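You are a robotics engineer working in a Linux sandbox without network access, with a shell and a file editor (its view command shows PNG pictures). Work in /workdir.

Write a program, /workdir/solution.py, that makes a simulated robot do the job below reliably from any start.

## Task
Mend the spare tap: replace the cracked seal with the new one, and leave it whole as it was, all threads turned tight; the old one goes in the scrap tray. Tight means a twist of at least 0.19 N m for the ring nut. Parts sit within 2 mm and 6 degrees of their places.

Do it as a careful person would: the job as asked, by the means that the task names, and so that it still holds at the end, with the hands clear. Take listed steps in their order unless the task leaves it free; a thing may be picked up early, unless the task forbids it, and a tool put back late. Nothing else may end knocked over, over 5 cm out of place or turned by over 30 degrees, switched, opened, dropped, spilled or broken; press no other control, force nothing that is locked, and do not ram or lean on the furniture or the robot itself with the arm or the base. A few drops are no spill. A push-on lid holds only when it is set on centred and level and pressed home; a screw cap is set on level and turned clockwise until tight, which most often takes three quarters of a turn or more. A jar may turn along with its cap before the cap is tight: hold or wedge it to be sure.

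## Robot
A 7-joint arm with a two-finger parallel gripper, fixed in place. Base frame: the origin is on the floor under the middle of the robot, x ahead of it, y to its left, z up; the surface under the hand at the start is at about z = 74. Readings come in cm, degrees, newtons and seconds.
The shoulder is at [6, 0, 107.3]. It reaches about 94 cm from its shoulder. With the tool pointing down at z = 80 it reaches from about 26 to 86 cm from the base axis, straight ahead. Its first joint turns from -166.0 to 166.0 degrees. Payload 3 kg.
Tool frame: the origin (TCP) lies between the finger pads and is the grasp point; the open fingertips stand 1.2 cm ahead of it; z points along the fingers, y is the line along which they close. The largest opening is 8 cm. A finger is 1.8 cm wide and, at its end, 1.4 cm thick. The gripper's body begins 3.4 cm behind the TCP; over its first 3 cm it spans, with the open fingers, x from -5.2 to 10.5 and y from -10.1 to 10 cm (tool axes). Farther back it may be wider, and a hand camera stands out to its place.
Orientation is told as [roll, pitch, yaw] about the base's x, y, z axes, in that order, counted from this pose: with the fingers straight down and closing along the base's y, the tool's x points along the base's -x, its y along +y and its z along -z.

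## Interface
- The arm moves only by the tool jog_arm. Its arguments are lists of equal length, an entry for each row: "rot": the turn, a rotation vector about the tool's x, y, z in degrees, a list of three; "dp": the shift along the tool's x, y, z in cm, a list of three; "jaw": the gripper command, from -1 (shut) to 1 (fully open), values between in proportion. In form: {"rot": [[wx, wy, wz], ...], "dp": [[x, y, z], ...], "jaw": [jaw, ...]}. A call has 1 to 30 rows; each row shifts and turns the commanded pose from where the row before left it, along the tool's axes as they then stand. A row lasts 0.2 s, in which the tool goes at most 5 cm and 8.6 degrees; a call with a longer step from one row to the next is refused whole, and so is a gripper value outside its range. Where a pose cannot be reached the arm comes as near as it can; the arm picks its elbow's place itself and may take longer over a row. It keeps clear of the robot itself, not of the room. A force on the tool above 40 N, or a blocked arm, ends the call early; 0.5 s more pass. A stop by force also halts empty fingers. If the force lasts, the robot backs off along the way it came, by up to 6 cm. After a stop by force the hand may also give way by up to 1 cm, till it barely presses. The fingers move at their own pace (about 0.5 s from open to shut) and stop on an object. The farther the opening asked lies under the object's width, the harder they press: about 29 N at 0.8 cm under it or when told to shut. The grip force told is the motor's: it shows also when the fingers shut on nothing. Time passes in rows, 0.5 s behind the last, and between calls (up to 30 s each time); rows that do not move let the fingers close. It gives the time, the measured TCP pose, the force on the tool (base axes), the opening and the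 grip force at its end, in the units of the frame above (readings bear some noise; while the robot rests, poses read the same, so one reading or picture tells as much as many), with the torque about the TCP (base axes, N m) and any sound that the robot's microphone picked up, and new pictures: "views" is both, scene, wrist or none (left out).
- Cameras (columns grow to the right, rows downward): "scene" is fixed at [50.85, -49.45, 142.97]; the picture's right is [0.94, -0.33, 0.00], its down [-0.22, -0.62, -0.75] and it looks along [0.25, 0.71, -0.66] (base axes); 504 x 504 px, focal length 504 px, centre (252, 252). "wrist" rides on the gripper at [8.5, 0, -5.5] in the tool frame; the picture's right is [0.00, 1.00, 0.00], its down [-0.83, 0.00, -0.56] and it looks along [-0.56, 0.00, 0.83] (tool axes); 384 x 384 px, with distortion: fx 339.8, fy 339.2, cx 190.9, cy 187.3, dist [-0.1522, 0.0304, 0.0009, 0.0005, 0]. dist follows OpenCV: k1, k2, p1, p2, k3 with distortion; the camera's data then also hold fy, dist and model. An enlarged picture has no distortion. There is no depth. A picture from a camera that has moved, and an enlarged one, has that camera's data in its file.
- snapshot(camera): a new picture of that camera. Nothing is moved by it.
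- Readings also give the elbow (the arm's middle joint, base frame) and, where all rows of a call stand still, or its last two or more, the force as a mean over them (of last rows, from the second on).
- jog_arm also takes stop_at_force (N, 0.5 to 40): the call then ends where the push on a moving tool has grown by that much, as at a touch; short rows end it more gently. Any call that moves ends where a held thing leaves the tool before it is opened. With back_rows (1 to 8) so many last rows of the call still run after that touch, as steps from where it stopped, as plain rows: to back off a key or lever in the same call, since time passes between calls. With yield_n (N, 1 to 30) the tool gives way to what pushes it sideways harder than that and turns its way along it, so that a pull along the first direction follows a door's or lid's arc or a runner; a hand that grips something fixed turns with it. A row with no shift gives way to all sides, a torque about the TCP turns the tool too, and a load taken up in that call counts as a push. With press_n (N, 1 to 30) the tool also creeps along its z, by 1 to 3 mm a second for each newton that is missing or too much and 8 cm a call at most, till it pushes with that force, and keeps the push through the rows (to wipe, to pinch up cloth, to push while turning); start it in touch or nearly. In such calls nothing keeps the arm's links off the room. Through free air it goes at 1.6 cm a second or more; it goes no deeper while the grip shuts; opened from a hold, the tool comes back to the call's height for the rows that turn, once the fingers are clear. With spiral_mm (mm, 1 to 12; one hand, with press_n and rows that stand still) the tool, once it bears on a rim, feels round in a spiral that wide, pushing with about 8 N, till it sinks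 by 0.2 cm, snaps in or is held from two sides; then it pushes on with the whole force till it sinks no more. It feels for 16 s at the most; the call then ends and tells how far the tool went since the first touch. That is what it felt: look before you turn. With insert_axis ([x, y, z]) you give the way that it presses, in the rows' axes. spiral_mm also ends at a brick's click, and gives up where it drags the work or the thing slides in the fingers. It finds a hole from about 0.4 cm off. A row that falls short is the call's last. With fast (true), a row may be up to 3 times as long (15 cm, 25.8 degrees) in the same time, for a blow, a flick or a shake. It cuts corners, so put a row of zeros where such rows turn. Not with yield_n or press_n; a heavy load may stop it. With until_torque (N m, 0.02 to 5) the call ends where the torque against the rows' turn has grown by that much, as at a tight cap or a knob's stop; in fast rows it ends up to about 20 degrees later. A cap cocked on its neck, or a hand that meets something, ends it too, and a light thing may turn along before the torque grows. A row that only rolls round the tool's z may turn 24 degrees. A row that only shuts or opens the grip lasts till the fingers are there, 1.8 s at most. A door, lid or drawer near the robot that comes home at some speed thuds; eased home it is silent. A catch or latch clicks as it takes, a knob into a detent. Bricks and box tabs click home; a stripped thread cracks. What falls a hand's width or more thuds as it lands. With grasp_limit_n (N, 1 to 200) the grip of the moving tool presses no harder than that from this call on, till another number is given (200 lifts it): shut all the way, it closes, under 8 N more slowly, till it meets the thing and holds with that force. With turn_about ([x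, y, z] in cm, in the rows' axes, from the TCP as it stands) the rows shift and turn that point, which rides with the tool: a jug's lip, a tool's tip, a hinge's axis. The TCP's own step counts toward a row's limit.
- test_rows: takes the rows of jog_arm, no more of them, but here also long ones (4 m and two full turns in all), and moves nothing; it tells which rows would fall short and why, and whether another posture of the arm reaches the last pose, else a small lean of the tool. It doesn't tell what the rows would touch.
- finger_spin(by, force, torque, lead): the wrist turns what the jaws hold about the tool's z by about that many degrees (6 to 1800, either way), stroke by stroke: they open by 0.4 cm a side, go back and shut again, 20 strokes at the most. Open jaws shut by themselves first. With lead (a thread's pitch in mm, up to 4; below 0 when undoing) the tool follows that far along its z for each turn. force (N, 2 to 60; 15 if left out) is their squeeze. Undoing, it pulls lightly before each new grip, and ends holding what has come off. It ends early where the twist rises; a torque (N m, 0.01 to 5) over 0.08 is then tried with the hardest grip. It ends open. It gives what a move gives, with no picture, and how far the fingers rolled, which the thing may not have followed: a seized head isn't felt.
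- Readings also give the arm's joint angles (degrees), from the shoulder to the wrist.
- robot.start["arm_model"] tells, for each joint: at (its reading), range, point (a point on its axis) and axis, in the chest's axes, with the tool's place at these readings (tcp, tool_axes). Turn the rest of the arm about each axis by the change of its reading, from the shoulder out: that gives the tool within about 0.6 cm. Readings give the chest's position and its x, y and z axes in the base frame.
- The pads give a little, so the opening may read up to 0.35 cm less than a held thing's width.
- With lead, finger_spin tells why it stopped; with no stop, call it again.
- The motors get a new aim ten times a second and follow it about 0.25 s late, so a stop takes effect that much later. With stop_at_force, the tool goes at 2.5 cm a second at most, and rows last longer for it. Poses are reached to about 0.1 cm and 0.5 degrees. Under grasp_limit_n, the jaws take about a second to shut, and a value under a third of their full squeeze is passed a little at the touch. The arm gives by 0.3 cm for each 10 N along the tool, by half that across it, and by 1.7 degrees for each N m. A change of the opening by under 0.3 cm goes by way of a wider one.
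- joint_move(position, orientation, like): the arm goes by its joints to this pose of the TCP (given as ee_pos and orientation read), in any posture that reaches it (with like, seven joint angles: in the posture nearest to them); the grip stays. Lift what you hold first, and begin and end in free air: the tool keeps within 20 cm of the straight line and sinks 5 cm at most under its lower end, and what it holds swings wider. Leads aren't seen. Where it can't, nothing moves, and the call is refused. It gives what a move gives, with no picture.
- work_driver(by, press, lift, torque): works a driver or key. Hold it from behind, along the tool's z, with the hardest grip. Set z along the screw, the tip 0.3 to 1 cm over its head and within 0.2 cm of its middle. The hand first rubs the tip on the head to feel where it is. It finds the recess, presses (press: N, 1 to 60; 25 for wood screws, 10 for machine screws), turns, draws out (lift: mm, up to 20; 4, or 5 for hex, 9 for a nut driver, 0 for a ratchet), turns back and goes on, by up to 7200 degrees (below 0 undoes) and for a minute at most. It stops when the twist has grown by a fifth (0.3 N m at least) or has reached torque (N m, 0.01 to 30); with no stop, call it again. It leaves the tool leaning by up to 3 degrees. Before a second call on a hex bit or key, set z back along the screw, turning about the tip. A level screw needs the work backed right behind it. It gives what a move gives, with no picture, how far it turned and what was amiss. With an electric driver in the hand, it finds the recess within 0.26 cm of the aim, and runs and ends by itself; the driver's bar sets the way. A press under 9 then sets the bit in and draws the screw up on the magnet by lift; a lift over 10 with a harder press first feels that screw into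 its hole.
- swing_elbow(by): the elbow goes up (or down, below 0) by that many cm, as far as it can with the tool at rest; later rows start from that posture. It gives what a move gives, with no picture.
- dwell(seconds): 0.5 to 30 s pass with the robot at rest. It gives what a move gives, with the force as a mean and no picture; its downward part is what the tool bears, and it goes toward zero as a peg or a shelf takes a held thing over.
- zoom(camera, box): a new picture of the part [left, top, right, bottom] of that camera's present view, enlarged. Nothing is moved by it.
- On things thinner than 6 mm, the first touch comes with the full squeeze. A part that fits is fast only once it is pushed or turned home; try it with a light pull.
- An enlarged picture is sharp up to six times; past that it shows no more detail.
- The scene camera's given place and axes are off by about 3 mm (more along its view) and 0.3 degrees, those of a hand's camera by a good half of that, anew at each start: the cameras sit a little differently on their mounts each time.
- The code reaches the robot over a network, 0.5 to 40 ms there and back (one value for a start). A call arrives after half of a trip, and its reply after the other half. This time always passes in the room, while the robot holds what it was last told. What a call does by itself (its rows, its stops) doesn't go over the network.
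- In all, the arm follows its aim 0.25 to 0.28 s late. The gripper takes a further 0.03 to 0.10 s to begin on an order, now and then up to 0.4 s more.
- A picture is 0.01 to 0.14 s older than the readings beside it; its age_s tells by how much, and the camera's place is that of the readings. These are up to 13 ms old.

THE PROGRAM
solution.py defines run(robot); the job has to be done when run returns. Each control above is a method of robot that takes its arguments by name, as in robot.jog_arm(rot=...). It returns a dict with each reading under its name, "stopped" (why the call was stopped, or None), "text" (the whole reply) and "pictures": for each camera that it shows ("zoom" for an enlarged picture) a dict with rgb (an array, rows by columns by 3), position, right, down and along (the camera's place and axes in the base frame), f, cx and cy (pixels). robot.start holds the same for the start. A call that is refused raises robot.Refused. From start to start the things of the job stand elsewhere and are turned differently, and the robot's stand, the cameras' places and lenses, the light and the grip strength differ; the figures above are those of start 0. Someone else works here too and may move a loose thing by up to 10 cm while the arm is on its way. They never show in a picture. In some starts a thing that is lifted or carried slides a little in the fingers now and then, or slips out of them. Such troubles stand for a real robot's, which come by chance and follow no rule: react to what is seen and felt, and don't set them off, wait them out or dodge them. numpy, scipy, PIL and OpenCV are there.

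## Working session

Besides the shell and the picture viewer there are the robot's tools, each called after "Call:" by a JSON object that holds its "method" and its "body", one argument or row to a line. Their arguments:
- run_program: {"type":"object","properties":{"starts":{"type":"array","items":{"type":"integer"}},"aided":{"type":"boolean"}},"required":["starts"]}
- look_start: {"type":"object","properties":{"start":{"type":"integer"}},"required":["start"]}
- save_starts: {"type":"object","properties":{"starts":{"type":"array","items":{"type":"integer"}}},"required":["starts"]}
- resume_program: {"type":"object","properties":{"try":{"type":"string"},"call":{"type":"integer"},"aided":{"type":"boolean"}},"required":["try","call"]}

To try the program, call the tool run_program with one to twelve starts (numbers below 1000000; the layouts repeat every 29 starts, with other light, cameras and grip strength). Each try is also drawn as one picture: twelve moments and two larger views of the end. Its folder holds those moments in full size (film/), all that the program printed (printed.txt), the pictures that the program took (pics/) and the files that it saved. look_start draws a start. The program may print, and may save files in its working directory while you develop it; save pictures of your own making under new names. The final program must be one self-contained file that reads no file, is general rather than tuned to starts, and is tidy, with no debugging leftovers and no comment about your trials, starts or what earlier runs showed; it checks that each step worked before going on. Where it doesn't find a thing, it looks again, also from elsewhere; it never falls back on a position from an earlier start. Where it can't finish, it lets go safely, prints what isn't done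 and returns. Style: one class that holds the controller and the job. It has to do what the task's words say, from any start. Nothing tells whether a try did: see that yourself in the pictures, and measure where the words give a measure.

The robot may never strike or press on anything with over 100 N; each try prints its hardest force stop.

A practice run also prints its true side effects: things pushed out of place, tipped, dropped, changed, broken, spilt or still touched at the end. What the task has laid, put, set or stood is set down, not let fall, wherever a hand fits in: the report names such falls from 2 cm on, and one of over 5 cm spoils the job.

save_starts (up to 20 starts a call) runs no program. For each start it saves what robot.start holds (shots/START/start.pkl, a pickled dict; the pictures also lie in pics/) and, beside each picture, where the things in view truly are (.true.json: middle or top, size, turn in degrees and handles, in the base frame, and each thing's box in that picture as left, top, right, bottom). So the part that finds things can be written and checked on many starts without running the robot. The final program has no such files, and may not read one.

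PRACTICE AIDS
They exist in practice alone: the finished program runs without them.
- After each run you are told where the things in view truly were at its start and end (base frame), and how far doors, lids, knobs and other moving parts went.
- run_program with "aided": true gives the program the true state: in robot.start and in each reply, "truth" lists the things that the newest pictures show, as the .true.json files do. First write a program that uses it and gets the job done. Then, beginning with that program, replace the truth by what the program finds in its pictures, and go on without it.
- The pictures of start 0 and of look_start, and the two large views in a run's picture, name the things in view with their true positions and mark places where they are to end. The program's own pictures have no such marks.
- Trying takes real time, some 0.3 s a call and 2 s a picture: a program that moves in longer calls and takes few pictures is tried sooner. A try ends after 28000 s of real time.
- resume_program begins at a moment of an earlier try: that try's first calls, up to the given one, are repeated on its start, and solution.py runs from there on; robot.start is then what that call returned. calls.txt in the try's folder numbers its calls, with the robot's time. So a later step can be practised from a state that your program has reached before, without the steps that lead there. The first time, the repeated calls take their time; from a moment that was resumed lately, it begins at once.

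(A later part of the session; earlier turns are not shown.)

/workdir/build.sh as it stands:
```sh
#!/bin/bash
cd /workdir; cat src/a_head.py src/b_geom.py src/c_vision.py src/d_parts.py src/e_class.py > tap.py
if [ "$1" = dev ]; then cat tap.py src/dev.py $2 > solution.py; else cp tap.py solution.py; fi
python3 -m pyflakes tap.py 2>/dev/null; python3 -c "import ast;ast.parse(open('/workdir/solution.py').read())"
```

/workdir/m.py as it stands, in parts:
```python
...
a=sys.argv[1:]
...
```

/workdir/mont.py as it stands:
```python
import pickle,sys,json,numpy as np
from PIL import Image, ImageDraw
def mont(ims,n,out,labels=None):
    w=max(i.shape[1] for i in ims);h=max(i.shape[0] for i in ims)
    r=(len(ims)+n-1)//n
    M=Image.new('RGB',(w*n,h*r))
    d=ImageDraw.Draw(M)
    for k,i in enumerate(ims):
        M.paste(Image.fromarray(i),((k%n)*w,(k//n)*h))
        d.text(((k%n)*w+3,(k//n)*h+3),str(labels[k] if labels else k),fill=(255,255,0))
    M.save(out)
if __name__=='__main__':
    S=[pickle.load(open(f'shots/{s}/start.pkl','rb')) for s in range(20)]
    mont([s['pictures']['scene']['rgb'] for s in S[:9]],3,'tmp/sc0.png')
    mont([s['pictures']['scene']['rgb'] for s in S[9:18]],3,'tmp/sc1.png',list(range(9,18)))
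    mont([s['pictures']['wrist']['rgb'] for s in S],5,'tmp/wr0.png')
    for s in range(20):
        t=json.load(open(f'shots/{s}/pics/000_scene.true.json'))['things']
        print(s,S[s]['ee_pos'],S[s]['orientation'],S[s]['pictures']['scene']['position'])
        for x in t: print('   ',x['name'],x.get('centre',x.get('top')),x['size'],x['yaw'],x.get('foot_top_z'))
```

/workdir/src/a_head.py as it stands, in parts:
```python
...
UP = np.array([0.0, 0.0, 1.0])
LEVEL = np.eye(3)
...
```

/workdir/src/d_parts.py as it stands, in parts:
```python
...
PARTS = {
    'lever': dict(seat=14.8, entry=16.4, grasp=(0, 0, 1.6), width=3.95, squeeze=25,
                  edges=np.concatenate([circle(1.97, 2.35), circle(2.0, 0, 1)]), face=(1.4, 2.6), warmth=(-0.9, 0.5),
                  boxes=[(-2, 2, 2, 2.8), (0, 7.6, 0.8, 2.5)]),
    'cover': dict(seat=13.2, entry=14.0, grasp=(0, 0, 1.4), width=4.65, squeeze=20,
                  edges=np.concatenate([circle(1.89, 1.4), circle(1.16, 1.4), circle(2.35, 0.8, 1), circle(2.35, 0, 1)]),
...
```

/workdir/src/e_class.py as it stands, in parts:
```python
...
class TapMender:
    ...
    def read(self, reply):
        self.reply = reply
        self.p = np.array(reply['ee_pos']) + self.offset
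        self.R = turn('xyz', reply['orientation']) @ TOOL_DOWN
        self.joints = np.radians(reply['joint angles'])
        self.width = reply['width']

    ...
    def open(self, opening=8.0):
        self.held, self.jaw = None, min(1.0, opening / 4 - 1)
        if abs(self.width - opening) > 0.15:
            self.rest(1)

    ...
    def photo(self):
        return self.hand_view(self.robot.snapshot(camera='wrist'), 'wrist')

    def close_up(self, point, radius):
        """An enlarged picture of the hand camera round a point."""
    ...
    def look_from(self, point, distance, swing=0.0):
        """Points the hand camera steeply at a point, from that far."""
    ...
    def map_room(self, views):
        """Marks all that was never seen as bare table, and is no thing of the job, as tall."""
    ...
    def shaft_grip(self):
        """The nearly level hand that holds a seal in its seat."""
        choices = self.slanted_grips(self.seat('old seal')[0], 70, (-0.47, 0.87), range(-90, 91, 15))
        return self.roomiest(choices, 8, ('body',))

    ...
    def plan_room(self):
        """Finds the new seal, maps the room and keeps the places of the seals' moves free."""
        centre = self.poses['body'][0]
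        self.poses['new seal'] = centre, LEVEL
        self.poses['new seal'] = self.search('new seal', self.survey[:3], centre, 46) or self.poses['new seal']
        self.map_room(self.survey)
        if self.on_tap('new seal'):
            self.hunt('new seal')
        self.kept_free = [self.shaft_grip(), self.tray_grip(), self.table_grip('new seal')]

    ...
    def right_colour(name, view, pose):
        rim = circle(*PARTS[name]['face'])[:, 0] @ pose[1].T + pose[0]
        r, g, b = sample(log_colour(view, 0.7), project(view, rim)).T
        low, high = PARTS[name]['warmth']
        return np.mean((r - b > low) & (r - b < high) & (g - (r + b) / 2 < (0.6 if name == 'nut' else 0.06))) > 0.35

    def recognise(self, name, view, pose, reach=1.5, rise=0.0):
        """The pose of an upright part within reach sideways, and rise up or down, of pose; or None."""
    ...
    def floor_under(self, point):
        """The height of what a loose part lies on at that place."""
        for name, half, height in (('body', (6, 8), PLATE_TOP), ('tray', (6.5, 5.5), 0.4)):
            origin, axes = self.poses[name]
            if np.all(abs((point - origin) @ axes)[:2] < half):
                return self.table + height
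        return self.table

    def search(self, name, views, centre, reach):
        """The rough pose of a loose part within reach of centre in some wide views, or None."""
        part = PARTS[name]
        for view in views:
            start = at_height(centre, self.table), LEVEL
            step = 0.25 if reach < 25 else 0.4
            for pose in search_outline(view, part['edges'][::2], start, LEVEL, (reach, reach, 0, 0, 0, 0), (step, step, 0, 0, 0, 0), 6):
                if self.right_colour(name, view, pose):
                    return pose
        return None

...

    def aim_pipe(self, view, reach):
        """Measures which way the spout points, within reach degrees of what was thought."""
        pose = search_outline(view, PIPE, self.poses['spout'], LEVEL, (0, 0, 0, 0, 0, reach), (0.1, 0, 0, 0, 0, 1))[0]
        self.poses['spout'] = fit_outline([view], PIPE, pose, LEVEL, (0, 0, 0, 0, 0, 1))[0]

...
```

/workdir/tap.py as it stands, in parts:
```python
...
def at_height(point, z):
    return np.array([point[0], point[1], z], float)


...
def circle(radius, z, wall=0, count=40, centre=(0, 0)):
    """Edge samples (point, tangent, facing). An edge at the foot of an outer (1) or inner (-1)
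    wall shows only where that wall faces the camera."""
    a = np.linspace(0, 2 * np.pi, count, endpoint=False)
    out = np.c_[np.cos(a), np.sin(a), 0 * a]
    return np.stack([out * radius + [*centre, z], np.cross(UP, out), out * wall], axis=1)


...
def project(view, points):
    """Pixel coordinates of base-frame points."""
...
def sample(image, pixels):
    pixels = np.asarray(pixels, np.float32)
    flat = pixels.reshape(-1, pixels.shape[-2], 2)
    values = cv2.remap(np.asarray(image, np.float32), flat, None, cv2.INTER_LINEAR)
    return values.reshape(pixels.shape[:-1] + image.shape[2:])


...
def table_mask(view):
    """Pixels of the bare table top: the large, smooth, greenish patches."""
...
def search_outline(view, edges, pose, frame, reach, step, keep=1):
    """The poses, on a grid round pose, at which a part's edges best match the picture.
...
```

```bash
cd /workdir && python3 - <<'E'
import re
s=open('src/e_class.py').read()
old=s[s.index("    def search(self, name, views, centre, reach):"):s.index("    def aim_pipe(")]
new='''    def candidates(self, name, view, centre, reach):
        """Rough poses, in a wide view, of things on the table that look like a part and are no other one."""
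        edges, step = PARTS[name]['edges'], max(0.25, reach / 100)
        others = [pose[0] for other, pose in self.poses.items() if other != name and other in PARTS]
        start = at_height(centre, self.table), self.poses.get(name, (centre, LEVEL))[1]
        for pose in search_outline(view, edges[::3], start, LEVEL, (reach, reach, 0, 0, 0, 0), (step, step, 0, 0, 0, 0), 6):
            pose = search_outline(view, edges, pose, LEVEL, (0.5, 0.5, 0, 0, 0, 0), (0.1, 0.1, 0, 0, 0, 0))[0]
            if self.right_colour(name, view, pose) and min(np.linalg.norm(pose[0] - other) for other in others) > 2:
                yield pose

    def hunt(self, name):
        """Looks for a part that is not where it was, from ever higher and other sides."""
        tap = self.poses['body'][0]
        last = self.poses.get(name, self.poses['tray'])[0]
        for centre, distance, swing in ((last, 34, 20), (last, 45, 70), (tap, 48, -30), (self.poses['tray'][0], 48, 20)):
            centre = at_height(centre, self.table)
            self.look_from(centre, distance, swing)
            wide = self.photo()
            for origin, axes in self.candidates(name, wide, centre, 0.5 * distance):
                pose = at_height(origin, self.floor_under(origin)), axes
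                found = self.recognise(name, self.close_up(pose[0] + UP, 5), pose)
                if found:
                    self.poses[name] = found
                    if name == 'spout':
                        self.aim_pipe(wide, 180)
                    return
        raise RuntimeError(f'the {name} is not to be seen')

'''
s=s.replace(old,new)
old=s[s.index("        centre = self.poses['body'][0]\n        self.poses['new seal'] = centre"):s.index("        self.kept_free = [self.shaft_grip()")]
new='''        sightings = (pose for view in self.survey[:3] for pose in self.candidates('new seal', view, self.poses['body'][0], 46))
        for pose in sightings:
            self.poses['new seal'] = pose
            break
        self.map_room(self.survey)
        if 'new seal' not in self.poses:
            self.hunt('new seal')
'''
s=s.replace(old,new)
open('src/e_class.py','w').write(s)
E
./build.sh dev && python3 t14.py 2>&1 | tail -30
```

```text
0 [-2.7  2.3  0. ] [ 0.3 -0.6 -0.4] [ 8.32 41.44 -0.5 ] [(-45, 14.0), (45, 3.7), (-60, -3.5)] 1.6 8.1
    ['0.0/104.2/37', '0.0/96.9/31', '0.0/99.1/24', '0.0/94.7/13', '0.0/94.7/28', '0.0/94.9/25', '0.0/97.4/29', '0.0/95.9/22']
    ['19/4.9/1.4s', '28/4.2/1.5s', '21/3.7/1.5s', '22/3.2/2.2s']
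2 [-0.7 -0.5  0. ] [-0.4  0.  -0.4] [-0.34 -0.16 -0.5 ] [(-60, 6.9), (-45, 4.5), (30, 4.6)] 1.5 10.4
    ['0.0/104.2/33', '0.0/96.9/23', '0.0/99.1/20', '0.0/94.7/10', '0.0/94.7/21', '0.0/94.9/20', '0.0/97.4/22', '0.0/95.9/16']
    ['19/4.0/1.1s', '28/4.5/1.2s', '18/4.2/1.4s', '14/5.5/1.7s']
7 [ 0.  -0.9  0. ] [ 0.2  0.2 -0.4] [ 0.08 -0.04 -0.5 ] [(-60, 5.4), (-45, 6.1), (-60, 6.5)] 1.5 7.5
    ['0.0/104.2/50', '0.0/96.9/37', '0.0/99.1/27', '0.0/94.7/14', '0.0/94.7/33', '0.0/94.9/29', '0.0/97.4/34', '0.0/95.9/29']
    ['34/3.9/1.0s', '37/4.4/1.0s', '32/4.0/1.2s', '48/3.5/1.3s']
8 [0.3 3.2 0. ] [ 0.1 -0.1 -0.4] [-0.66  0.42 -0.5 ] [(-60, 14.0), (-30, 6.0), (-60, 8.8)] 1.5 8.8
    ['0.0/104.2/50', '0.0/96.9/30', '0.0/99.1/19', '0.0/94.7/6', '0.0/94.7/26', '0.0/94.9/22', '0.0/97.4/26', '0.0/95.9/18']
    ['20/4.0/1.3s', '14/3.2/1.1s', '39/4.0/1.4s', '16/7.0/1.5s']
15 [-0.5 -0.7  0. ] [ 0.3 -0.2 -0.4] [-0.34 -0.38 -0.5 ] [(-45, 13.9), (-45, 4.7), (-60, 4.0)] 1.5 10.0
    ['0.0/104.2/52', '0.0/96.9/38', '0.0/99.1/51', '0.0/94.7/15', '0.0/94.7/34', '0.0/94.9/31', '0.0/97.4/36', '0.0/95.9/29']
    ['36/3.5/1.2s', '18/3.8/1.2s', '25/4.1/1.3s', '43/3.7/2.0s']
25 [0.4 3.7 0. ] [ 0.2  0.4 -0.4] [ 0.04 -0.06 -0.5 ] [(-45, 8.5), (-45, 4.2), (-45, 9.0)] 1.6 9.6
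    ['0.0/104.2/31', '0.0/96.9/24', '0.0/99.1/19', 'inf/94.7/7', '0.0/94.7/22', '0.0/94.9/19', '0.0/97.4/22', '0.0/95.9/16']
    ['17/4.0/1.2s', '23/4.1/1.1s', '30/4.2/1.3s', '23/5.5/1.5s']
```

View /workdir/tmp/a.png

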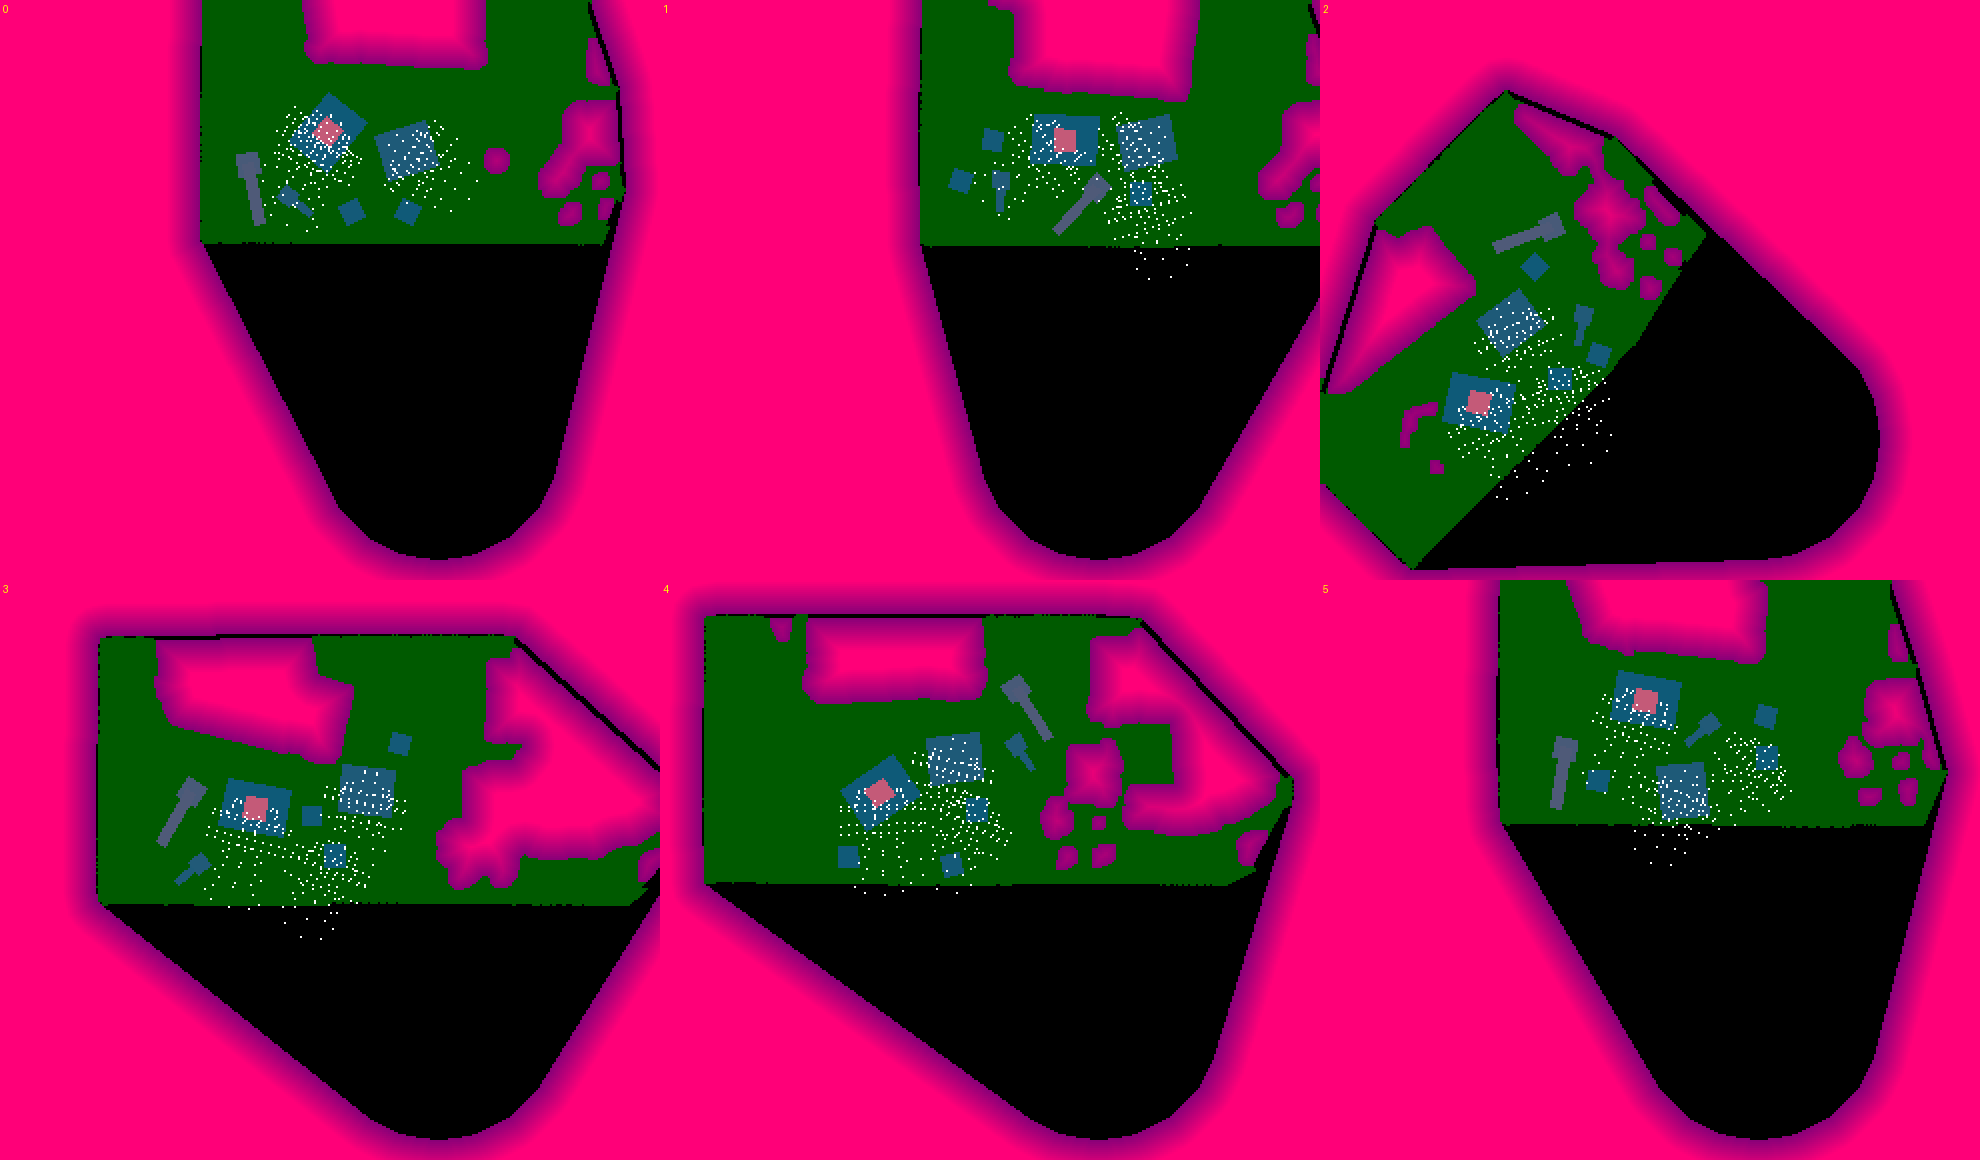

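```bash
cd /workdir && python3 - <<'E'
s=open('src/e_class.py').read()
old=s[s.index("    def candidates("):s.index("    def hunt(")]
new='''    def candidates(self, name, view, centre, reach):
        """Rough poses, in a wide view, of things on the table that look like a part and are no other one."""
        edges, step = PARTS[name]['edges'], max(0.25, reach / 100)
        others = [pose[0] for other, pose in self.poses.items() if other != name and other in PARTS]
        start = at_height(centre, self.table), self.poses.get(name, (centre, LEVEL))[1]
        table = table_mask(view)
        for pose in search_outline(view, edges[::3], start, LEVEL, (reach, reach, 0, 0, 0, 0), (step, step, 0, 0, 0, 0), 6):
            pose = search_outline(view, edges, pose, LEVEL, (0.5, 0.5, 0, 0, 0, 0), (0.1, 0.1, 0, 0, 0, 0))[0]
            lying = sample(table, project(view, pose[0] + circle(5, 0)[:, 0])).mean() > 0.3 or self.floor_under(pose[0]) > self.table
            if lying and self.right_colour(name, view, pose) and min(np.linalg.norm(pose[0] - other) for other in others) > 2:
                yield pose

'''
s=s.replace(old,new)
open('src/e_class.py','w').write(s)
E
./build.sh dev && python3 t14.py 2>&1 | head -3
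```

```text
0 [-2.7  2.3  0. ] [ 0.3 -0.6 -0.4] [ 8.32 41.44 -0.5 ] [(-45, 14.0), (45, 3.7), (-60, -3.5)] 1.5 7.7
    ['0.0/104.2/37', '0.0/96.9/31', '0.0/99.1/24', '0.0/94.7/13', '0.0/94.7/28', '0.0/94.9/25', '0.0/97.4/29', '0.0/95.9/22']
    ['19/4.9/1.2s', '28/4.2/1.2s', '21/3.7/1.1s', '22/3.2/1.5s']
```

Call:
{"method": "run_program", "body": {
  "starts": [1],
  "aided": true
}}

```text
start 1: the program ran to its end; ended at 727 s after 478 calls; force stops 0; side effects: none; picture: runs/018_start1/film.png
truly, at the start (base frame, cm): tap body middle [66.1, 26.8, 82.2], turned -121.0 degrees; new seal middle [68.5, 3.3, 74.5], turned 135.0 degrees; tap spout middle [60.8, 30.0, 82.7], turned -121.0 degrees; glide ring middle [66.0, 26.8, 85.0], turned -121.0 degrees; cover ring middle [66.1, 26.8, 87.9], turned -121.0 degrees; tap lever middle [63.7, 28.2, 90.0], turned -121.0 degrees; ring nut middle [66.1, 26.8, 86.4], turned -121.0 degrees; cracked seal middle [66.1, 26.8, 79.0], turned -121.0 degrees; scrap top [48.4, 15.0, 74.4], turned 179.0 degrees; soap bottle middle [55.0, -29.0, 79.4], turned -90.0 degrees
truly, at the end (base frame, cm): tap body middle [66.1, 26.8, 82.2], turned -121.0 degrees; new seal middle [66.1, 26.8, 79.0], turned 137.0 degrees; tap spout middle [54.0, -10.2, 77.2], turned -100.0 degrees; glide ring middle [60.1, -11.3, 79.5], turned -100.0 degrees; cover ring middle [72.0, -7.2, 74.7], turned -121.0 degrees; tap lever middle [47.6, 46.2, 75.4], turned -121.0 degrees; ring nut middle [52.2, -1.2, 74.8], turned -33.0 degrees; cracked seal middle [47.8, 15.4, 74.9], turned -124.0 degrees; scrap top [48.5, 15.0, 74.4], turned 179.0 degrees; soap bottle middle [55.0, -29.0, 79.4], turned -90.0 degrees; pump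 collar middle [46.0, -32.0, 75.4], turned -90.0 degrees; parts rack middle [66.0, -38.0, 77.0], turned -90.0 degrees; scrap tray middle [48.5, 15.0, 75.2], turned 179.0 degrees
Trying to fit the new seal: the new seal stands proud of its seat
While emptying the hand: the new seal sticks on the tap
Trying to put back the spout: the spout was not found again
Trying to put back the spout: the spout was not found again
Trying to put back the spout: the spout was not found again
Trying to put back the spout: the spout was not found again
Not done: put back the spout; put back the nut; put back the cover; put back the lever
```

```bash
cd /workdir; cut -c1-230 runs/018_start1/log.txt | head -150
```

```text
  41.8  calibrate mount [-0.02 -0.01 -0.24  0.03 -0.06  0.11] table 74.05 n 8 rms 0.52 offset [-0.11  0.01 -0.01] body [66.02 26.79 74.05] az 148.6 TRUE [66.1, 26.8, 82.2] yaw -121.0 tilt 0 [74.0, 90.4] [1.7s]
  41.8  fit o001 v15 100 [66.07 26.84 74.05] az 149.0 lean 0.0 share 0.90
  41.8  plan_room [([65.6, 27.1, 79.4], -60), ([47.8, 15.2, 76.9], -60), ([68.0, 3.7, 75.7], -45)] [10.5s]
  59.5     fit o002 v16 100 [65.95 26.87 74.05] az 149.1 lean 0.0 share 0.85
  59.5    inspect_tap [66.02 26.79 74.05] az 149.1 TRUE [66.1, 26.8, 82.2] yaw -121.0 tilt 0 [74.0, 90.4] 
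  59.5    fit o003 v17 84 [65.85 26.9  88.85] az 149.7 lean 0.0 share 0.98
  59.5   seen_on_tap lever True [65.85 26.9  88.85] az 149.7 dz 0.00 TRUE [63.7, 28.2, 90.0] yaw -121.0 tilt 4 [88.3, 91.7] 
  71.0   grasp lever err [-0.03 -0.06  0.07] F [3.1, 0.3, -0.8] [0.12 0.   1.67] pitch -0.4 w 3.92 q [26, 30, -2, 102, 1, 48, 54] clear 14.0 
  72.8   parking_place ('[50.02 44.79 74.05] az 149.7', 'clear 4.9') 
  79.6    fit o004 v18 84 [50.46 44.48 79.88] az 149.7 lean 8.1 share 0.79
  79.6   measure_hold lever {} [-0.35 -0.    1.7 ] pitch 7.8 w 3.92 -> [50.46 44.48 79.88] TRUE [47.9, 46.1, 81.1] yaw -121.0 tilt 3 [79.4, 82.8] 
  84.7   STOP [49.87 44.77 75.85] [-0.9, -0.7, -1.6] [0.0, -0.01, -0.02] 3.92 stopped in row 7: the force on the tool changed by as much as was aske
  88.8   release lever [49.97 44.7  74.12] 
  88.8    fit o005 v19 84 [49.79 44.84 74.05] az 151.1 lean 0.0 share 0.89
  88.8   confirm lever True [49.79 44.84 74.05] az 151.1 TRUE [47.6, 46.2, 75.4] yaw -121.0 tilt 0 [74.0, 76.8] 
  88.8  take_off lever ===== 
  95.3     fit o006 v20 100 [66.06 26.81 74.05] az 149.3 lean 0.0 share 0.67
  95.3     fit o007 v21 72 [65.97 26.81 74.05] az 149.3 lean 0.0 share 0.42
  95.3    inspect_tap [65.97 26.81 74.05] az 149.3 TRUE [66.1, 26.8, 82.2] yaw -121.0 tilt 0 [74.0, 90.4] 
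  95.3    fit o008 v21 160 [65.99 26.83 87.25] az 149.3 lean 0.0 share 0.90
  95.3   seen_on_tap cover True [65.99 26.83 87.25] az 149.3 dz 0.01 TRUE [66.1, 26.8, 87.9] yaw -121.0 tilt 0 [87.2, 88.6] 
 106.8   grasp cover err [-0.03 -0.02  0.05] F [0.4, 0.6, 0.5] [-0.03 -0.    1.45] pitch 0.0 w 4.55 q [23, 31, 1, 102, -1, 46, -44] clear 9.0 
 109.2   parking_place ('[71.97 -7.19 74.05] az 68.9', 'clear 5.5') 
 116.8    fit o009 v22 160 [72.12 -7.24 80.02] az 69.1 lean 0.2 share 0.82
 116.8   measure_hold cover {} [-0.01 -0.02  1.45] pitch -0.1 w 4.55 -> [72.12 -7.24 80.02] TRUE [72.2, -7.3, 80.7] yaw -121.0 tilt 0 [80.0, 81.4] 
 122.4   STOP [71.92 -7.14 75.47] [0.4, -0.6, -0.1] [-0.03, 0.01, 0.01] 4.55 stopped in row 8: the force on the tool changed by as much as was aske
 126.6   release cover [71.94 -7.14 74.01] 
 126.6    fit o010 v23 160 [71.91 -7.16 74.05] az 68.9 lean 0.0 share 0.89
 126.6   confirm cover True [71.91 -7.16 74.05] az 68.9 TRUE [72.0, -7.2, 74.7] yaw -121.0 tilt 0 [74.0, 75.4] 
 126.6  take_off cover ===== 
 132.9     fit o011 v24 100 [66.05 26.86 74.05] az 149.2 lean 0.0 share 0.69
 132.9     fit o012 v25 72 [65.96 26.78 74.05] az 149.2 lean 0.0 share 0.40
 132.9    inspect_tap [65.96 26.78 74.05] az 149.2 TRUE [66.1, 26.8, 82.2] yaw -121.0 tilt 0 [74.0, 90.4] 
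 132.9    fit o013 v25 120 [66.   26.94 85.32] az 149.2 lean 0.0 share 0.64
 132.9   seen_on_tap nut True [66.   26.94 85.32] az 149.2 dz -0.22 TRUE [66.1, 26.8, 86.4] yaw -121.0 tilt 0 [85.5, 87.2] 
 143.5   grasp nut err [ 0.01 -0.02 -0.01] F [3.0, -1.2, -0.9] [-0.02  0.    1.84] pitch -0.1 w 4.59 q [23, 33, 2, 102, -1, 45, -44] clear 9.0 
 152.9   turn_nut -240 z 85.42 tcp [65.98 26.81 87.55] F [-2.0, -0.6, -2.1] T 0.08 q3 22 
 163.4   turn_nut -240 z 85.52 tcp [66.01 26.8  87.47] F [1.0, -4.3, 0.2] T 0.0 q3 22 
 174.4   turn_nut -240 z 85.62 tcp [65.99 26.81 87.46] F [-4.7, -4.3, 0.8] T -0.04 q3 23 
 185.6   turn_nut -240 z 85.72 tcp [66.   26.81 87.52] F [-2.0, -4.7, -0.6] T -0.07 q3 23 
 196.7   turn_nut -240 z 85.82 tcp [65.76 26.77 87.57] F [-11.4, -7.1, 2.9] T 0.02 q3 24 
 207.5   turn_nut -240 z 85.92 tcp [65.97 26.82 87.86] F [-0.2, -5.0, 1.7] T 0.08 q3 25 
 218.4   turn_nut -240 z 86.02 tcp [65.94 26.8  87.84] F [-4.8, -2.8, 0.7] T 0.05 q3 26 
 229.8   turn_nut -240 z 86.12 tcp [66.02 26.81 88.04] F [-3.4, -4.7, -0.1] T -0.01 q3 26 
 239.0   turn_nut -240 z 86.22 tcp [65.94 26.81 88.03] F [-4.0, -4.6, 1.6] T 0.07 q3 26 
 250.1   turn_nut -240 z 86.32 tcp [66.01 26.86 88.11] F [-2.6, -4.7, 0.7] T -0.02 q3 27 
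 260.4   turn_nut -240 z 86.42 tcp [65.97 26.83 88.27] F [-1.4, -3.1, 0.2] T -0.01 q3 27 
 264.5   nut_is_free True 
 267.0   parking_place ('[51.96 -1.22 74.05] az -171.1', 'clear 5.0') 
 274.5    fit o014 v26 120 [51.67 -1.23 79.93] az -171.1 lean 0.3 share 0.73
 274.5   measure_hold nut {} [-0.07 -0.02  1.83] pitch -0.5 w 4.66 -> [51.67 -1.23 79.93] TRUE [51.9, -1.2, 80.9] yaw -33.0 tilt 1 [80.0, 81.7] 
 280.2   STOP [52.1  -1.23 75.76] [-0.7, -0.6, 1.2] [-0.01, -0.01, 0.03] 4.66 stopped in row 9: the force on the tool changed by as much as was aske
 284.3   release nut [52.   -1.22 73.93] 
 284.3    fit o015 v27 120 [52.12 -1.18 74.05] az -171.1 lean 0.0 share 0.46
 284.3   confirm nut True [52.12 -1.18 74.05] az -171.1 TRUE [52.2, -1.2, 74.8] yaw -33.0 tilt 0 [74.0, 75.7] 
 284.3  take_off nut ===== 
 291.7     fit o016 v28 100 [66.04 26.85 74.05] az 149.3 lean 0.0 share 0.81
 291.7     fit o017 v29 72 [65.94 26.78 74.05] az 149.3 lean 0.0 share 0.57
 291.7    inspect_tap [65.94 26.78 74.05] az 149.3 TRUE [66.1, 26.8, 82.2] yaw -121.0 tilt 0 [74.0, 90.4] 
 291.7    fit o018 v29 160 [65.91 26.88 79.56] az 149.3 lean 0.0 share 0.54
 291.7   seen_on_tap spout True [65.91 26.88 79.56] az 149.3 dz 0.01 TRUE [66.0, 26.8, 85.1] yaw -121.0 tilt 2 [84.5, 85.7] 
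 309.0   grasp spout err [-0.02 -0.01  0.03] F [0.1, -0.1, -0.4] [ 3.78 -0.    5.05] pitch 15.9 w 1.84 q [30, 31, -2, 114, -27, 29, -97] clear 14.0 
 314.4   parking_place ('[ 59.94 -11.22  74.05] az 169.4', 'clear 4.5') 
 322.7    fit o019 v30 160 [ 59.79 -11.14  79.78] az 169.2 lean 2.6 share 0.56
 322.7   measure_hold spout {} [ 3.53 -0.    5.3 ] pitch 18.4 w 1.84 -> [ 59.79 -11.14  79.78] TRUE [60.1, -11.2, 85.6] yaw -101.0 tilt 2 [85.0, 86.2] 
 328.2   STOP [ 54.88 -10.38  78.05] [0.3, -0.3, -1.1] [-0.02, 0.01, -0.01] 1.84 stopped in row 7: the force on the tool changed by as much as was aske
 332.4   release spout [ 59.83 -11.27  74.13] 
 332.4    fit o020 v31 160 [ 60.01 -11.24  74.05] az 169.4 lean 0.0 share 0.40
 332.4   confirm spout False [ 59.83 -11.27  74.05] az 169.4 TRUE [60.1, -11.3, 79.5] yaw -100.0 tilt 0 [79.0, 80.0] 
 340.2    fit o021 v33 160 [ 59.94 -11.23  74.05] az 169.4 lean 0.0 share 0.77
 340.2    fit o022 v32 48 [ 59.94 -11.23  74.05] az 169.4 lean 0.0 share 0.75
 340.2   hunt spout [ 59.94 -11.23  74.05] az 169.4 TRUE [60.1, -11.3, 79.5] yaw -100.0 tilt 0 [79.0, 80.0] [1.8s]
 340.2  take_off spout ===== 
 344.7     fit o023 v34 100 [66.04 26.84 74.05] az 149.3 lean 0.0 share 0.86
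 344.7     fit o024 v35 72 [65.95 26.78 74.05] az 149.3 lean 0.0 share 0.58
 344.7    inspect_tap [65.95 26.78 74.05] az 149.3 TRUE [66.1, 26.8, 82.2] yaw -121.0 tilt 0 [74.0, 90.4] 
 344.7    fit o025 v36 160 [65.99 26.81 78.51] az 149.3 lean 0.0 share 0.65
 344.7   seen_on_tap old seal True [65.99 26.81 78.51] az 149.3 dz -0.04 TRUE [66.1, 26.8, 79.0] yaw -121.0 tilt 0 [78.5, 79.5] 
 361.9   grasp old seal err [-0.04  0.02 -0.02] F [1.6, 0.7, 0.3] [-0.62 -0.    0.77] pitch 70.0 w 5.01 q [38, 46, -1, 104, -94, 64, -31] clear 10.0 
 375.1    fit o026 v37 80 [48.37 15.05 74.  ] az -0.9 lean 0.0 share 0.50
 375.1   follow_tray 0.4 [48.37 15.05 74.  ] az -0.9 TRUE [48.4, 15.0, 74.4] yaw 179.0 tilt None  
 375.1    fit o027 v38 160 [47.63 15.3  92.75] az 139.8 lean 35.4 share 0.92
 375.1   measure_hold old seal {} [-0.8  -0.04  0.91] pitch 70.5 w 5.01 -> [47.63 15.3  92.75] TRUE [48.0, 15.1, 93.3] yaw -126.0 tilt 35 [91.3, 95.3] 
 381.9   STOP [48.12 15.15 76.88] [-1.0, -0.2, 0.2] [0.0, -0.01, 0.03] 5.01 stopped in row 9: the force on the tool changed by as much as was aske
 386.1   release old seal [48.05 15.26 75.67] 
 386.1    fit o028 v39 160 [47.78 15.46 74.45] az 0.0 lean 0.0 share 0.73
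 386.1   confirm old seal True [47.78 15.46 74.45] az 0.0 TRUE [47.8, 15.4, 74.9] yaw -124.0 tilt 0 [74.4, 75.4] 
 386.1  scrap_old_seal ===== [6.2s]
 391.3    fit o029 v40 100 [66.03 26.85 74.05] az 149.4 lean 0.0 share 0.85
 391.3    fit o030 v41 72 [65.94 26.79 74.05] az 149.4 lean 0.0 share 0.54
 391.3   inspect_tap [65.94 26.79 74.05] az 149.4 TRUE [66.1, 26.8, 82.2] yaw -121.0 tilt 0 [74.0, 90.4] 
 400.2    fit o031 v42 160 [68.37  3.37 74.05] az 0.0 lean 0.0 share 0.88
 400.2   confirm new seal True [68.37  3.37 74.05] az 0.0 TRUE [68.5, 3.3, 74.5] yaw 135.0 tilt 0 [74.0, 75.0] 
 408.6   grasp new seal err [ 0.01 -0.09 -0.1 ] F [-0.9, 0.1, -0.4] [-1.02 -0.    1.21] pitch 45.4 w 5.06 q [10, 41, -3, 112, -100, 31, -38] clear 5.3 
 408.6    fit o032 v43 160 [68.33  3.34 74.05] az 138.4 lean 0.0 share 0.61
 408.6   measure_hold new seal {'resting': True} [-1.03 -0.02  1.2 ] pitch 45.4 w 5.06 -> [68.33  3.34 74.05] TRUE [68.4, 3.3, 74.5] yaw 135.0 tilt 0 [74.0, 75.0] 
 416.5     fit o033 v44 160 [65.96 26.68 92.39] az 144.0 lean 0.7 share 0.95
 416.5    measure_hold new seal {} [-1.13 -0.02  1.27] pitch 44.9 w 5.06 -> [65.96 26.68 92.39] TRUE [66.1, 26.6, 93.0] yaw 140.0 tilt 0 [92.5, 93.5] 
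 433.6   lower_onto_tap [65.93 26.8  83.83] F [2.2, 2.7, 0.8] q [24, 34, 8, 109, -75, 46, -55] 
 445.9   STOP [65.41 27.11 84.18] [4.0, 3.6, -1.8] [-0.03, 0.05, 0.0] 5.03 stopped in row 7: the force on the tool changed by as much as was aske
 446.9    STOP [65.42 27.11 84.15] [3.5, 2.3, 0.0] [0.02, -0.01, 0.0] 5.03 stopped in row 2: the force on the tool changed by as much as was aske
 448.3    STOP [65.43 27.13 84.06] [0.1, 1.2, 0.4] [-0.02, -0.01, -0.01] 5.03 stopped in row 4: the force on the tool changed by as much as was aske
 448.3    !! press_home RuntimeError('the new seal stands proud of its seat')
 448.3   !! fit_new_seal RuntimeError('the new seal stands proud of its seat')
 449.2   STOP [65.42 27.12 84.12] [5.3, 3.8, -5.5] [-0.02, 0.0, 0.04] 5.02 stopped in row 2: the force on the tool changed by as much as was aske
 450.3   STOP [65.42 27.13 84.11] [0.1, 1.0, 0.1] [0.02, 0.01, 0.02] 5.02 stopped in row 3: the force on the tool changed by as much as was aske
 453.9  clear_hand  
 460.1     fit o034 v45 100 [66.07 26.82 74.05] az 149.3 lean 0.0 share 0.86
 460.1     fit o035 v46 72 [65.97 26.77 74.05] az 149.3 lean 0.0 share 0.57
 460.1    inspect_tap [65.97 26.77 74.05] az 149.3 TRUE [66.1, 26.8, 82.2] yaw -121.0 tilt 0 [74.0, 90.4] 
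 460.1    fit o036 v47 160 [65.98 26.78 78.78] az 149.3 lean 0.0 share 0.55
 460.1   seen_on_tap new seal True [65.98 26.78 78.78] az 149.3 dz 0.23 TRUE [66.1, 26.8, 79.0] yaw 137.0 tilt 0 [78.5, 79.5] 
 460.1  fit_new_seal ===== 
 468.9    fit o037 v48 160 [ 60.02 -11.24  74.05] az 169.4 lean 0.0 share 0.44
 468.9   confirm spout False [ 59.94 -11.23  74.05] az 169.4 TRUE [60.1, -11.3, 79.5] yaw -100.0 tilt 0 [79.0, 80.0] 
 476.6    fit o038 v50 160 [ 59.93 -11.23  74.05] az 169.4 lean 0.0 share 0.78
 476.6    fit o039 v49 48 [ 59.93 -11.23  74.05] az 171.4 lean 0.0 share 0.54
 476.6   hunt spout [ 59.93 -11.23  74.05] az 171.4 TRUE [60.1, -11.3, 79.5] yaw -100.0 tilt 0 [79.0, 80.0] 
 484.5    fit o040 v51 160 [ 60.02 -11.25  74.05] az 171.4 lean 0.0 share 0.40
 484.5   confirm spout False [ 59.93 -11.23  74.05] az 171.4 TRUE [60.1, -11.3, 79.5] yaw -100.0 tilt 0 [79.0, 80.0] 
 492.2    fit o041 v53 160 [ 59.95 -11.25  74.05] az 171.4 lean 0.0 share 0.77
 492.2    fit o042 v52 48 [ 59.95 -11.25  74.05] az 169.3 lean 0.0 share 0.56
 492.2   hunt spout [ 59.95 -11.25  74.05] az 169.3 TRUE [60.1, -11.3, 79.5] yaw -100.0 tilt 0 [79.0, 80.0] [1.5s]
 500.1    fit o043 v54 160 [ 60.02 -11.26  74.05] az 169.3 lean 0.0 share 0.41
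 500.1   confirm spout False [ 59.95 -11.25  74.05] az 169.3 TRUE [60.1, -11.3, 79.5] yaw -100.0 tilt 0 [79.0, 80.0] 
 507.8    fit o044 v56 160 [ 59.96 -11.25  74.05] az 169.3 lean 0.0 share 0.78
 507.8    fit o045 v55 48 [ 59.96 -11.25  74.05] az 171.3 lean 0.0 share 0.67
 507.8   hunt spout [ 59.96 -11.25  74.05] az 171.3 TRUE [60.1, -11.3, 79.5] yaw -100.0 tilt 0 [79.0, 80.0] [1.6s]
 515.9    fit o046 v57 160 [ 60.01 -11.25  74.05] az 171.3 lean 0.0 share 0.41
 515.9   confirm spout False [ 59.96 -11.25  74.05] az 171.3 TRUE [60.1, -11.3, 79.5] yaw -100.0 tilt 0 [79.0, 80.0] 
 523.8    fit o047 v59 160 [ 59.96 -11.24  74.05] az 171.3 lean 0.0 share 0.78
 523.8    fit o048 v58 48 [ 59.96 -11.24  74.05] az 169.3 lean 0.0 share 0.65
 523.8   hunt spout [ 59.96 -11.24  74.05] az 169.3 TRUE [60.1, -11.3, 79.5] yaw -100.0 tilt 0 [79.0, 80.0] [1.6s]
 523.8   !! put_on RuntimeError('the spout was not found again')
 526.7  clear_hand  
 537.2    fit o049 v60 160 [ 60.02 -11.25  74.05] az 169.3 lean 0.0 share 0.42
 537.2   confirm spout False [ 59.96 -11.24  74.05] az 169.3 TRUE [60.1, -11.3, 79.5] yaw -100.0 tilt 0 [79.0, 80.0] 
 544.9    fit o050 v62 160 [ 59.94 -11.23  74.05] az 169.3 lean 0.0 share 0.80
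 544.9    fit o051 v61 48 [ 59.94 -11.23  74.05] az 171.3 lean 0.0 share 0.67
 544.9   hunt spout [ 59.94 -11.23  74.05] az 171.3 TRUE [60.1, -11.3, 79.5] yaw -100.0 tilt 0 [79.0, 80.0] 
 552.8    fit o052 v63 160 [ 60.02 -11.25  74.05] az 171.3 lean 0.0 share 0.42
 552.8   confirm spout False [ 59.94 -11.23  74.05] az 171.3 TRUE [60.1, -11.3, 79.5] yaw -100.0 tilt 0 [79.0, 80.0] 
 560.7    fit o053 v65 160 [ 59.94 -11.25  74.05] az 171.3 lean 0.0 share 0.79
 560.7    fit o054 v64 48 [ 59.94 -11.25  74.05] az 171.5 lean 0.0 share 0.56
 560.7   hunt spout [ 59.94 -11.25  74.05] az 171.5 TRUE [60.1, -11.3, 79.5] yaw -100.0 tilt 0 [79.0, 80.0] 
 568.4    fit o055 v66 160 [ 60.   -11.27  74.05] az 171.5 lean 0.0 share 0.40
 568.4   confirm spout False [ 59.94 -11.25  74.05] az 171.5 TRUE [60.1, -11.3, 79.5] yaw -100.0 tilt 0 [79.0, 80.0] 
 576.2    fit o056 v68 160 [ 59.96 -11.22  74.05] az 171.5 lean 0.0 share 0.76
 576.2    fit o057 v67 48 [ 59.96 -11.22  74.05] az 169.5 lean 0.0 share 0.54
 576.2   hunt spout [ 59.96 -11.22  74.05] az 169.5 TRUE [60.1, -11.3, 79.5] yaw -100.0 tilt 0 [79.0, 80.0] 
```

```bash
cd /workdir && cat m.py; cd runs/018_start1 && python3 - <<'E'
import sys;sys.path.insert(0,'/workdir')
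from mont import mont
from PIL import Image
import numpy as np
mont([np.array(Image.open('o%03d.jpg'%k).resize((500,500))) for k in (4,7,8,13,14,15,17,18,19,20,25,33)],4,'/workdir/tmp/a.png')
E
```

```text
import sys,glob,os
from mont import *
d=sorted(glob.glob('runs/*'))[-1]
a=sys.argv[1:]
if a[0].startswith('runs/'): d=a.pop(0)
n=int(a[0]);names=a[1:]
fs=[]
for x in names: fs+=sorted(glob.glob(d+'/'+x+'.png'))
mont([np.array(Image.open(f).convert('RGB')) for f in fs],n,'tmp/a.png',[os.path.basename(f) for f in fs])
```

View /workdir/tmp/a.png

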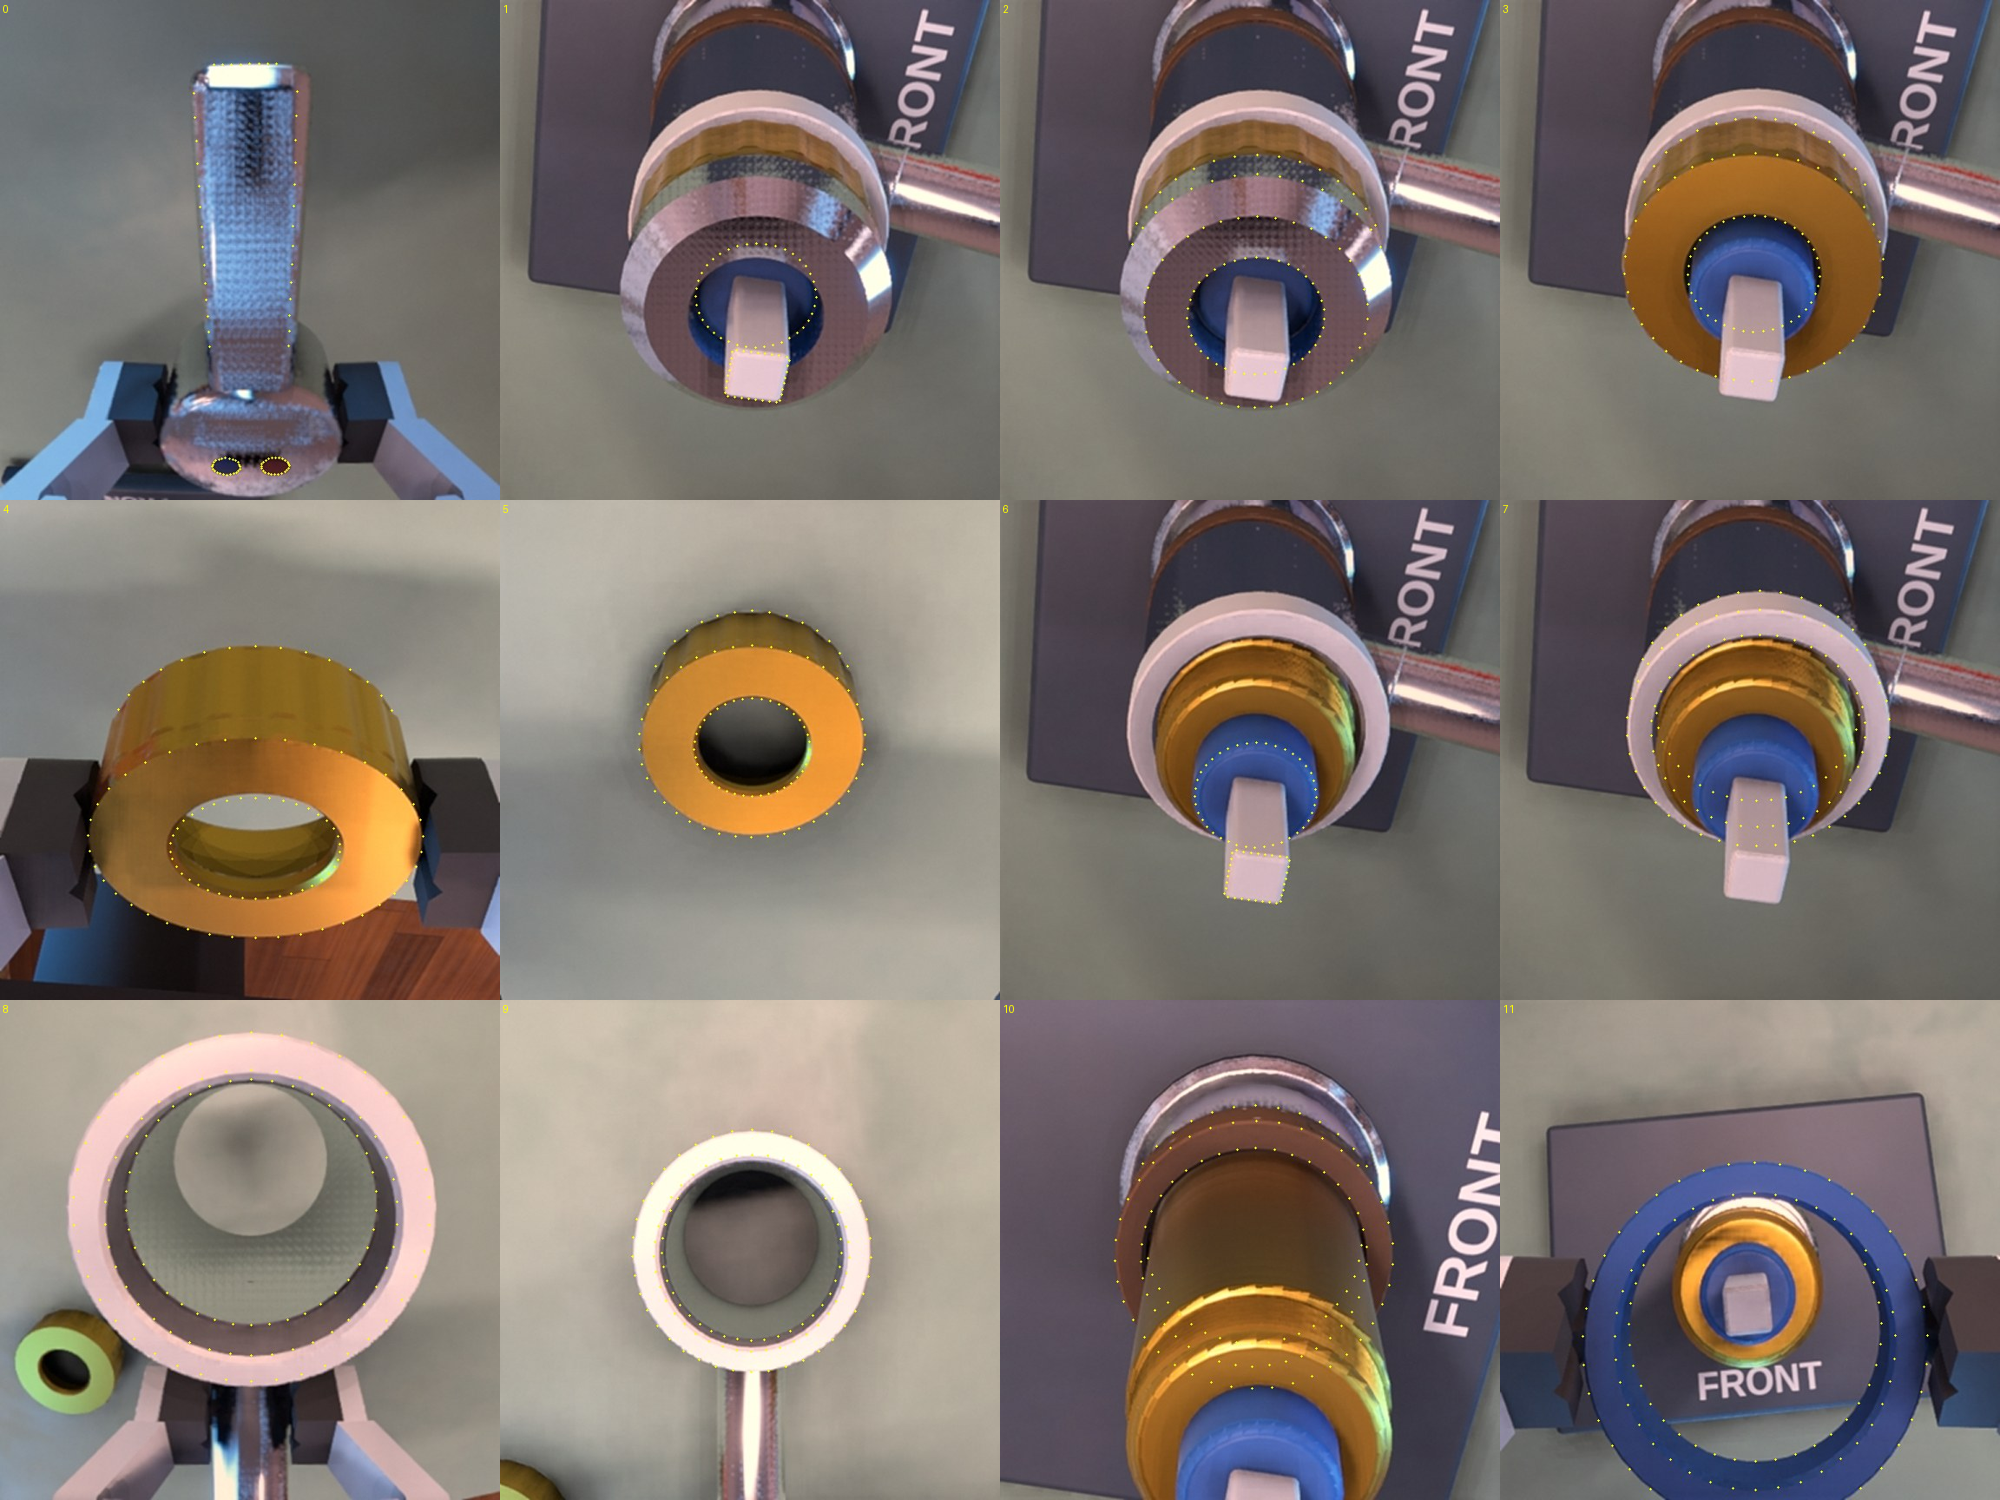

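```bash
cd /workdir && head -20 runs/018_start1/calls.txt | cut -c1-200; wc -l runs/018_start1/calls.txt; awk '$0~/ 34[0-9]\./' runs/018_start1/calls.txt | cut -c1-160; ls runs/018_start1 | grep -v '^[ov][0-9]'; ls runs/018_start1/pics | head -3; du -sh runs; df -h /workdir | tail -1; nproc
```

```text
1 0.1 s snapshot
2 0.1 s snapshot
3 3.7 s joint_move
4 4.8 s jog_arm
5 4.8 s snapshot
6 6.6 s joint_move
7 7.7 s jog_arm
8 7.7 s snapshot
9 9.4 s joint_move
10 10.6 s jog_arm
11 10.6 s snapshot
12 10.6 s snapshot
13 15.1 s joint_move
14 16.2 s jog_arm
15 16.2 s zoom
16 16.2 s snapshot
17 18.7 s jog_arm
18 18.7 s zoom
19 22.2 s jog_arm
20 22.3 s zoom
478 runs/018_start1/calls.txt
243 340.2 s jog_arm
244 340.2 s snapshot
245 341.3 s zoom
246 343.5 s joint_move
247 344.7 s jog_arm
248 344.7 s snapshot
249 344.8 s zoom
250 344.9 s zoom
251 347.4 s jog_arm
252 348.1 s jog_arm
calls.txt
film
film.png
log.txt
map015.png
map017.png
map021.png
map025.png
map029.png
pics
printed.txt
solution.py
000_scene.json
000_scene.png
000_wrist.json
306M	runs
/dev/vda        252G  1.8G   80G   3% /
2
```

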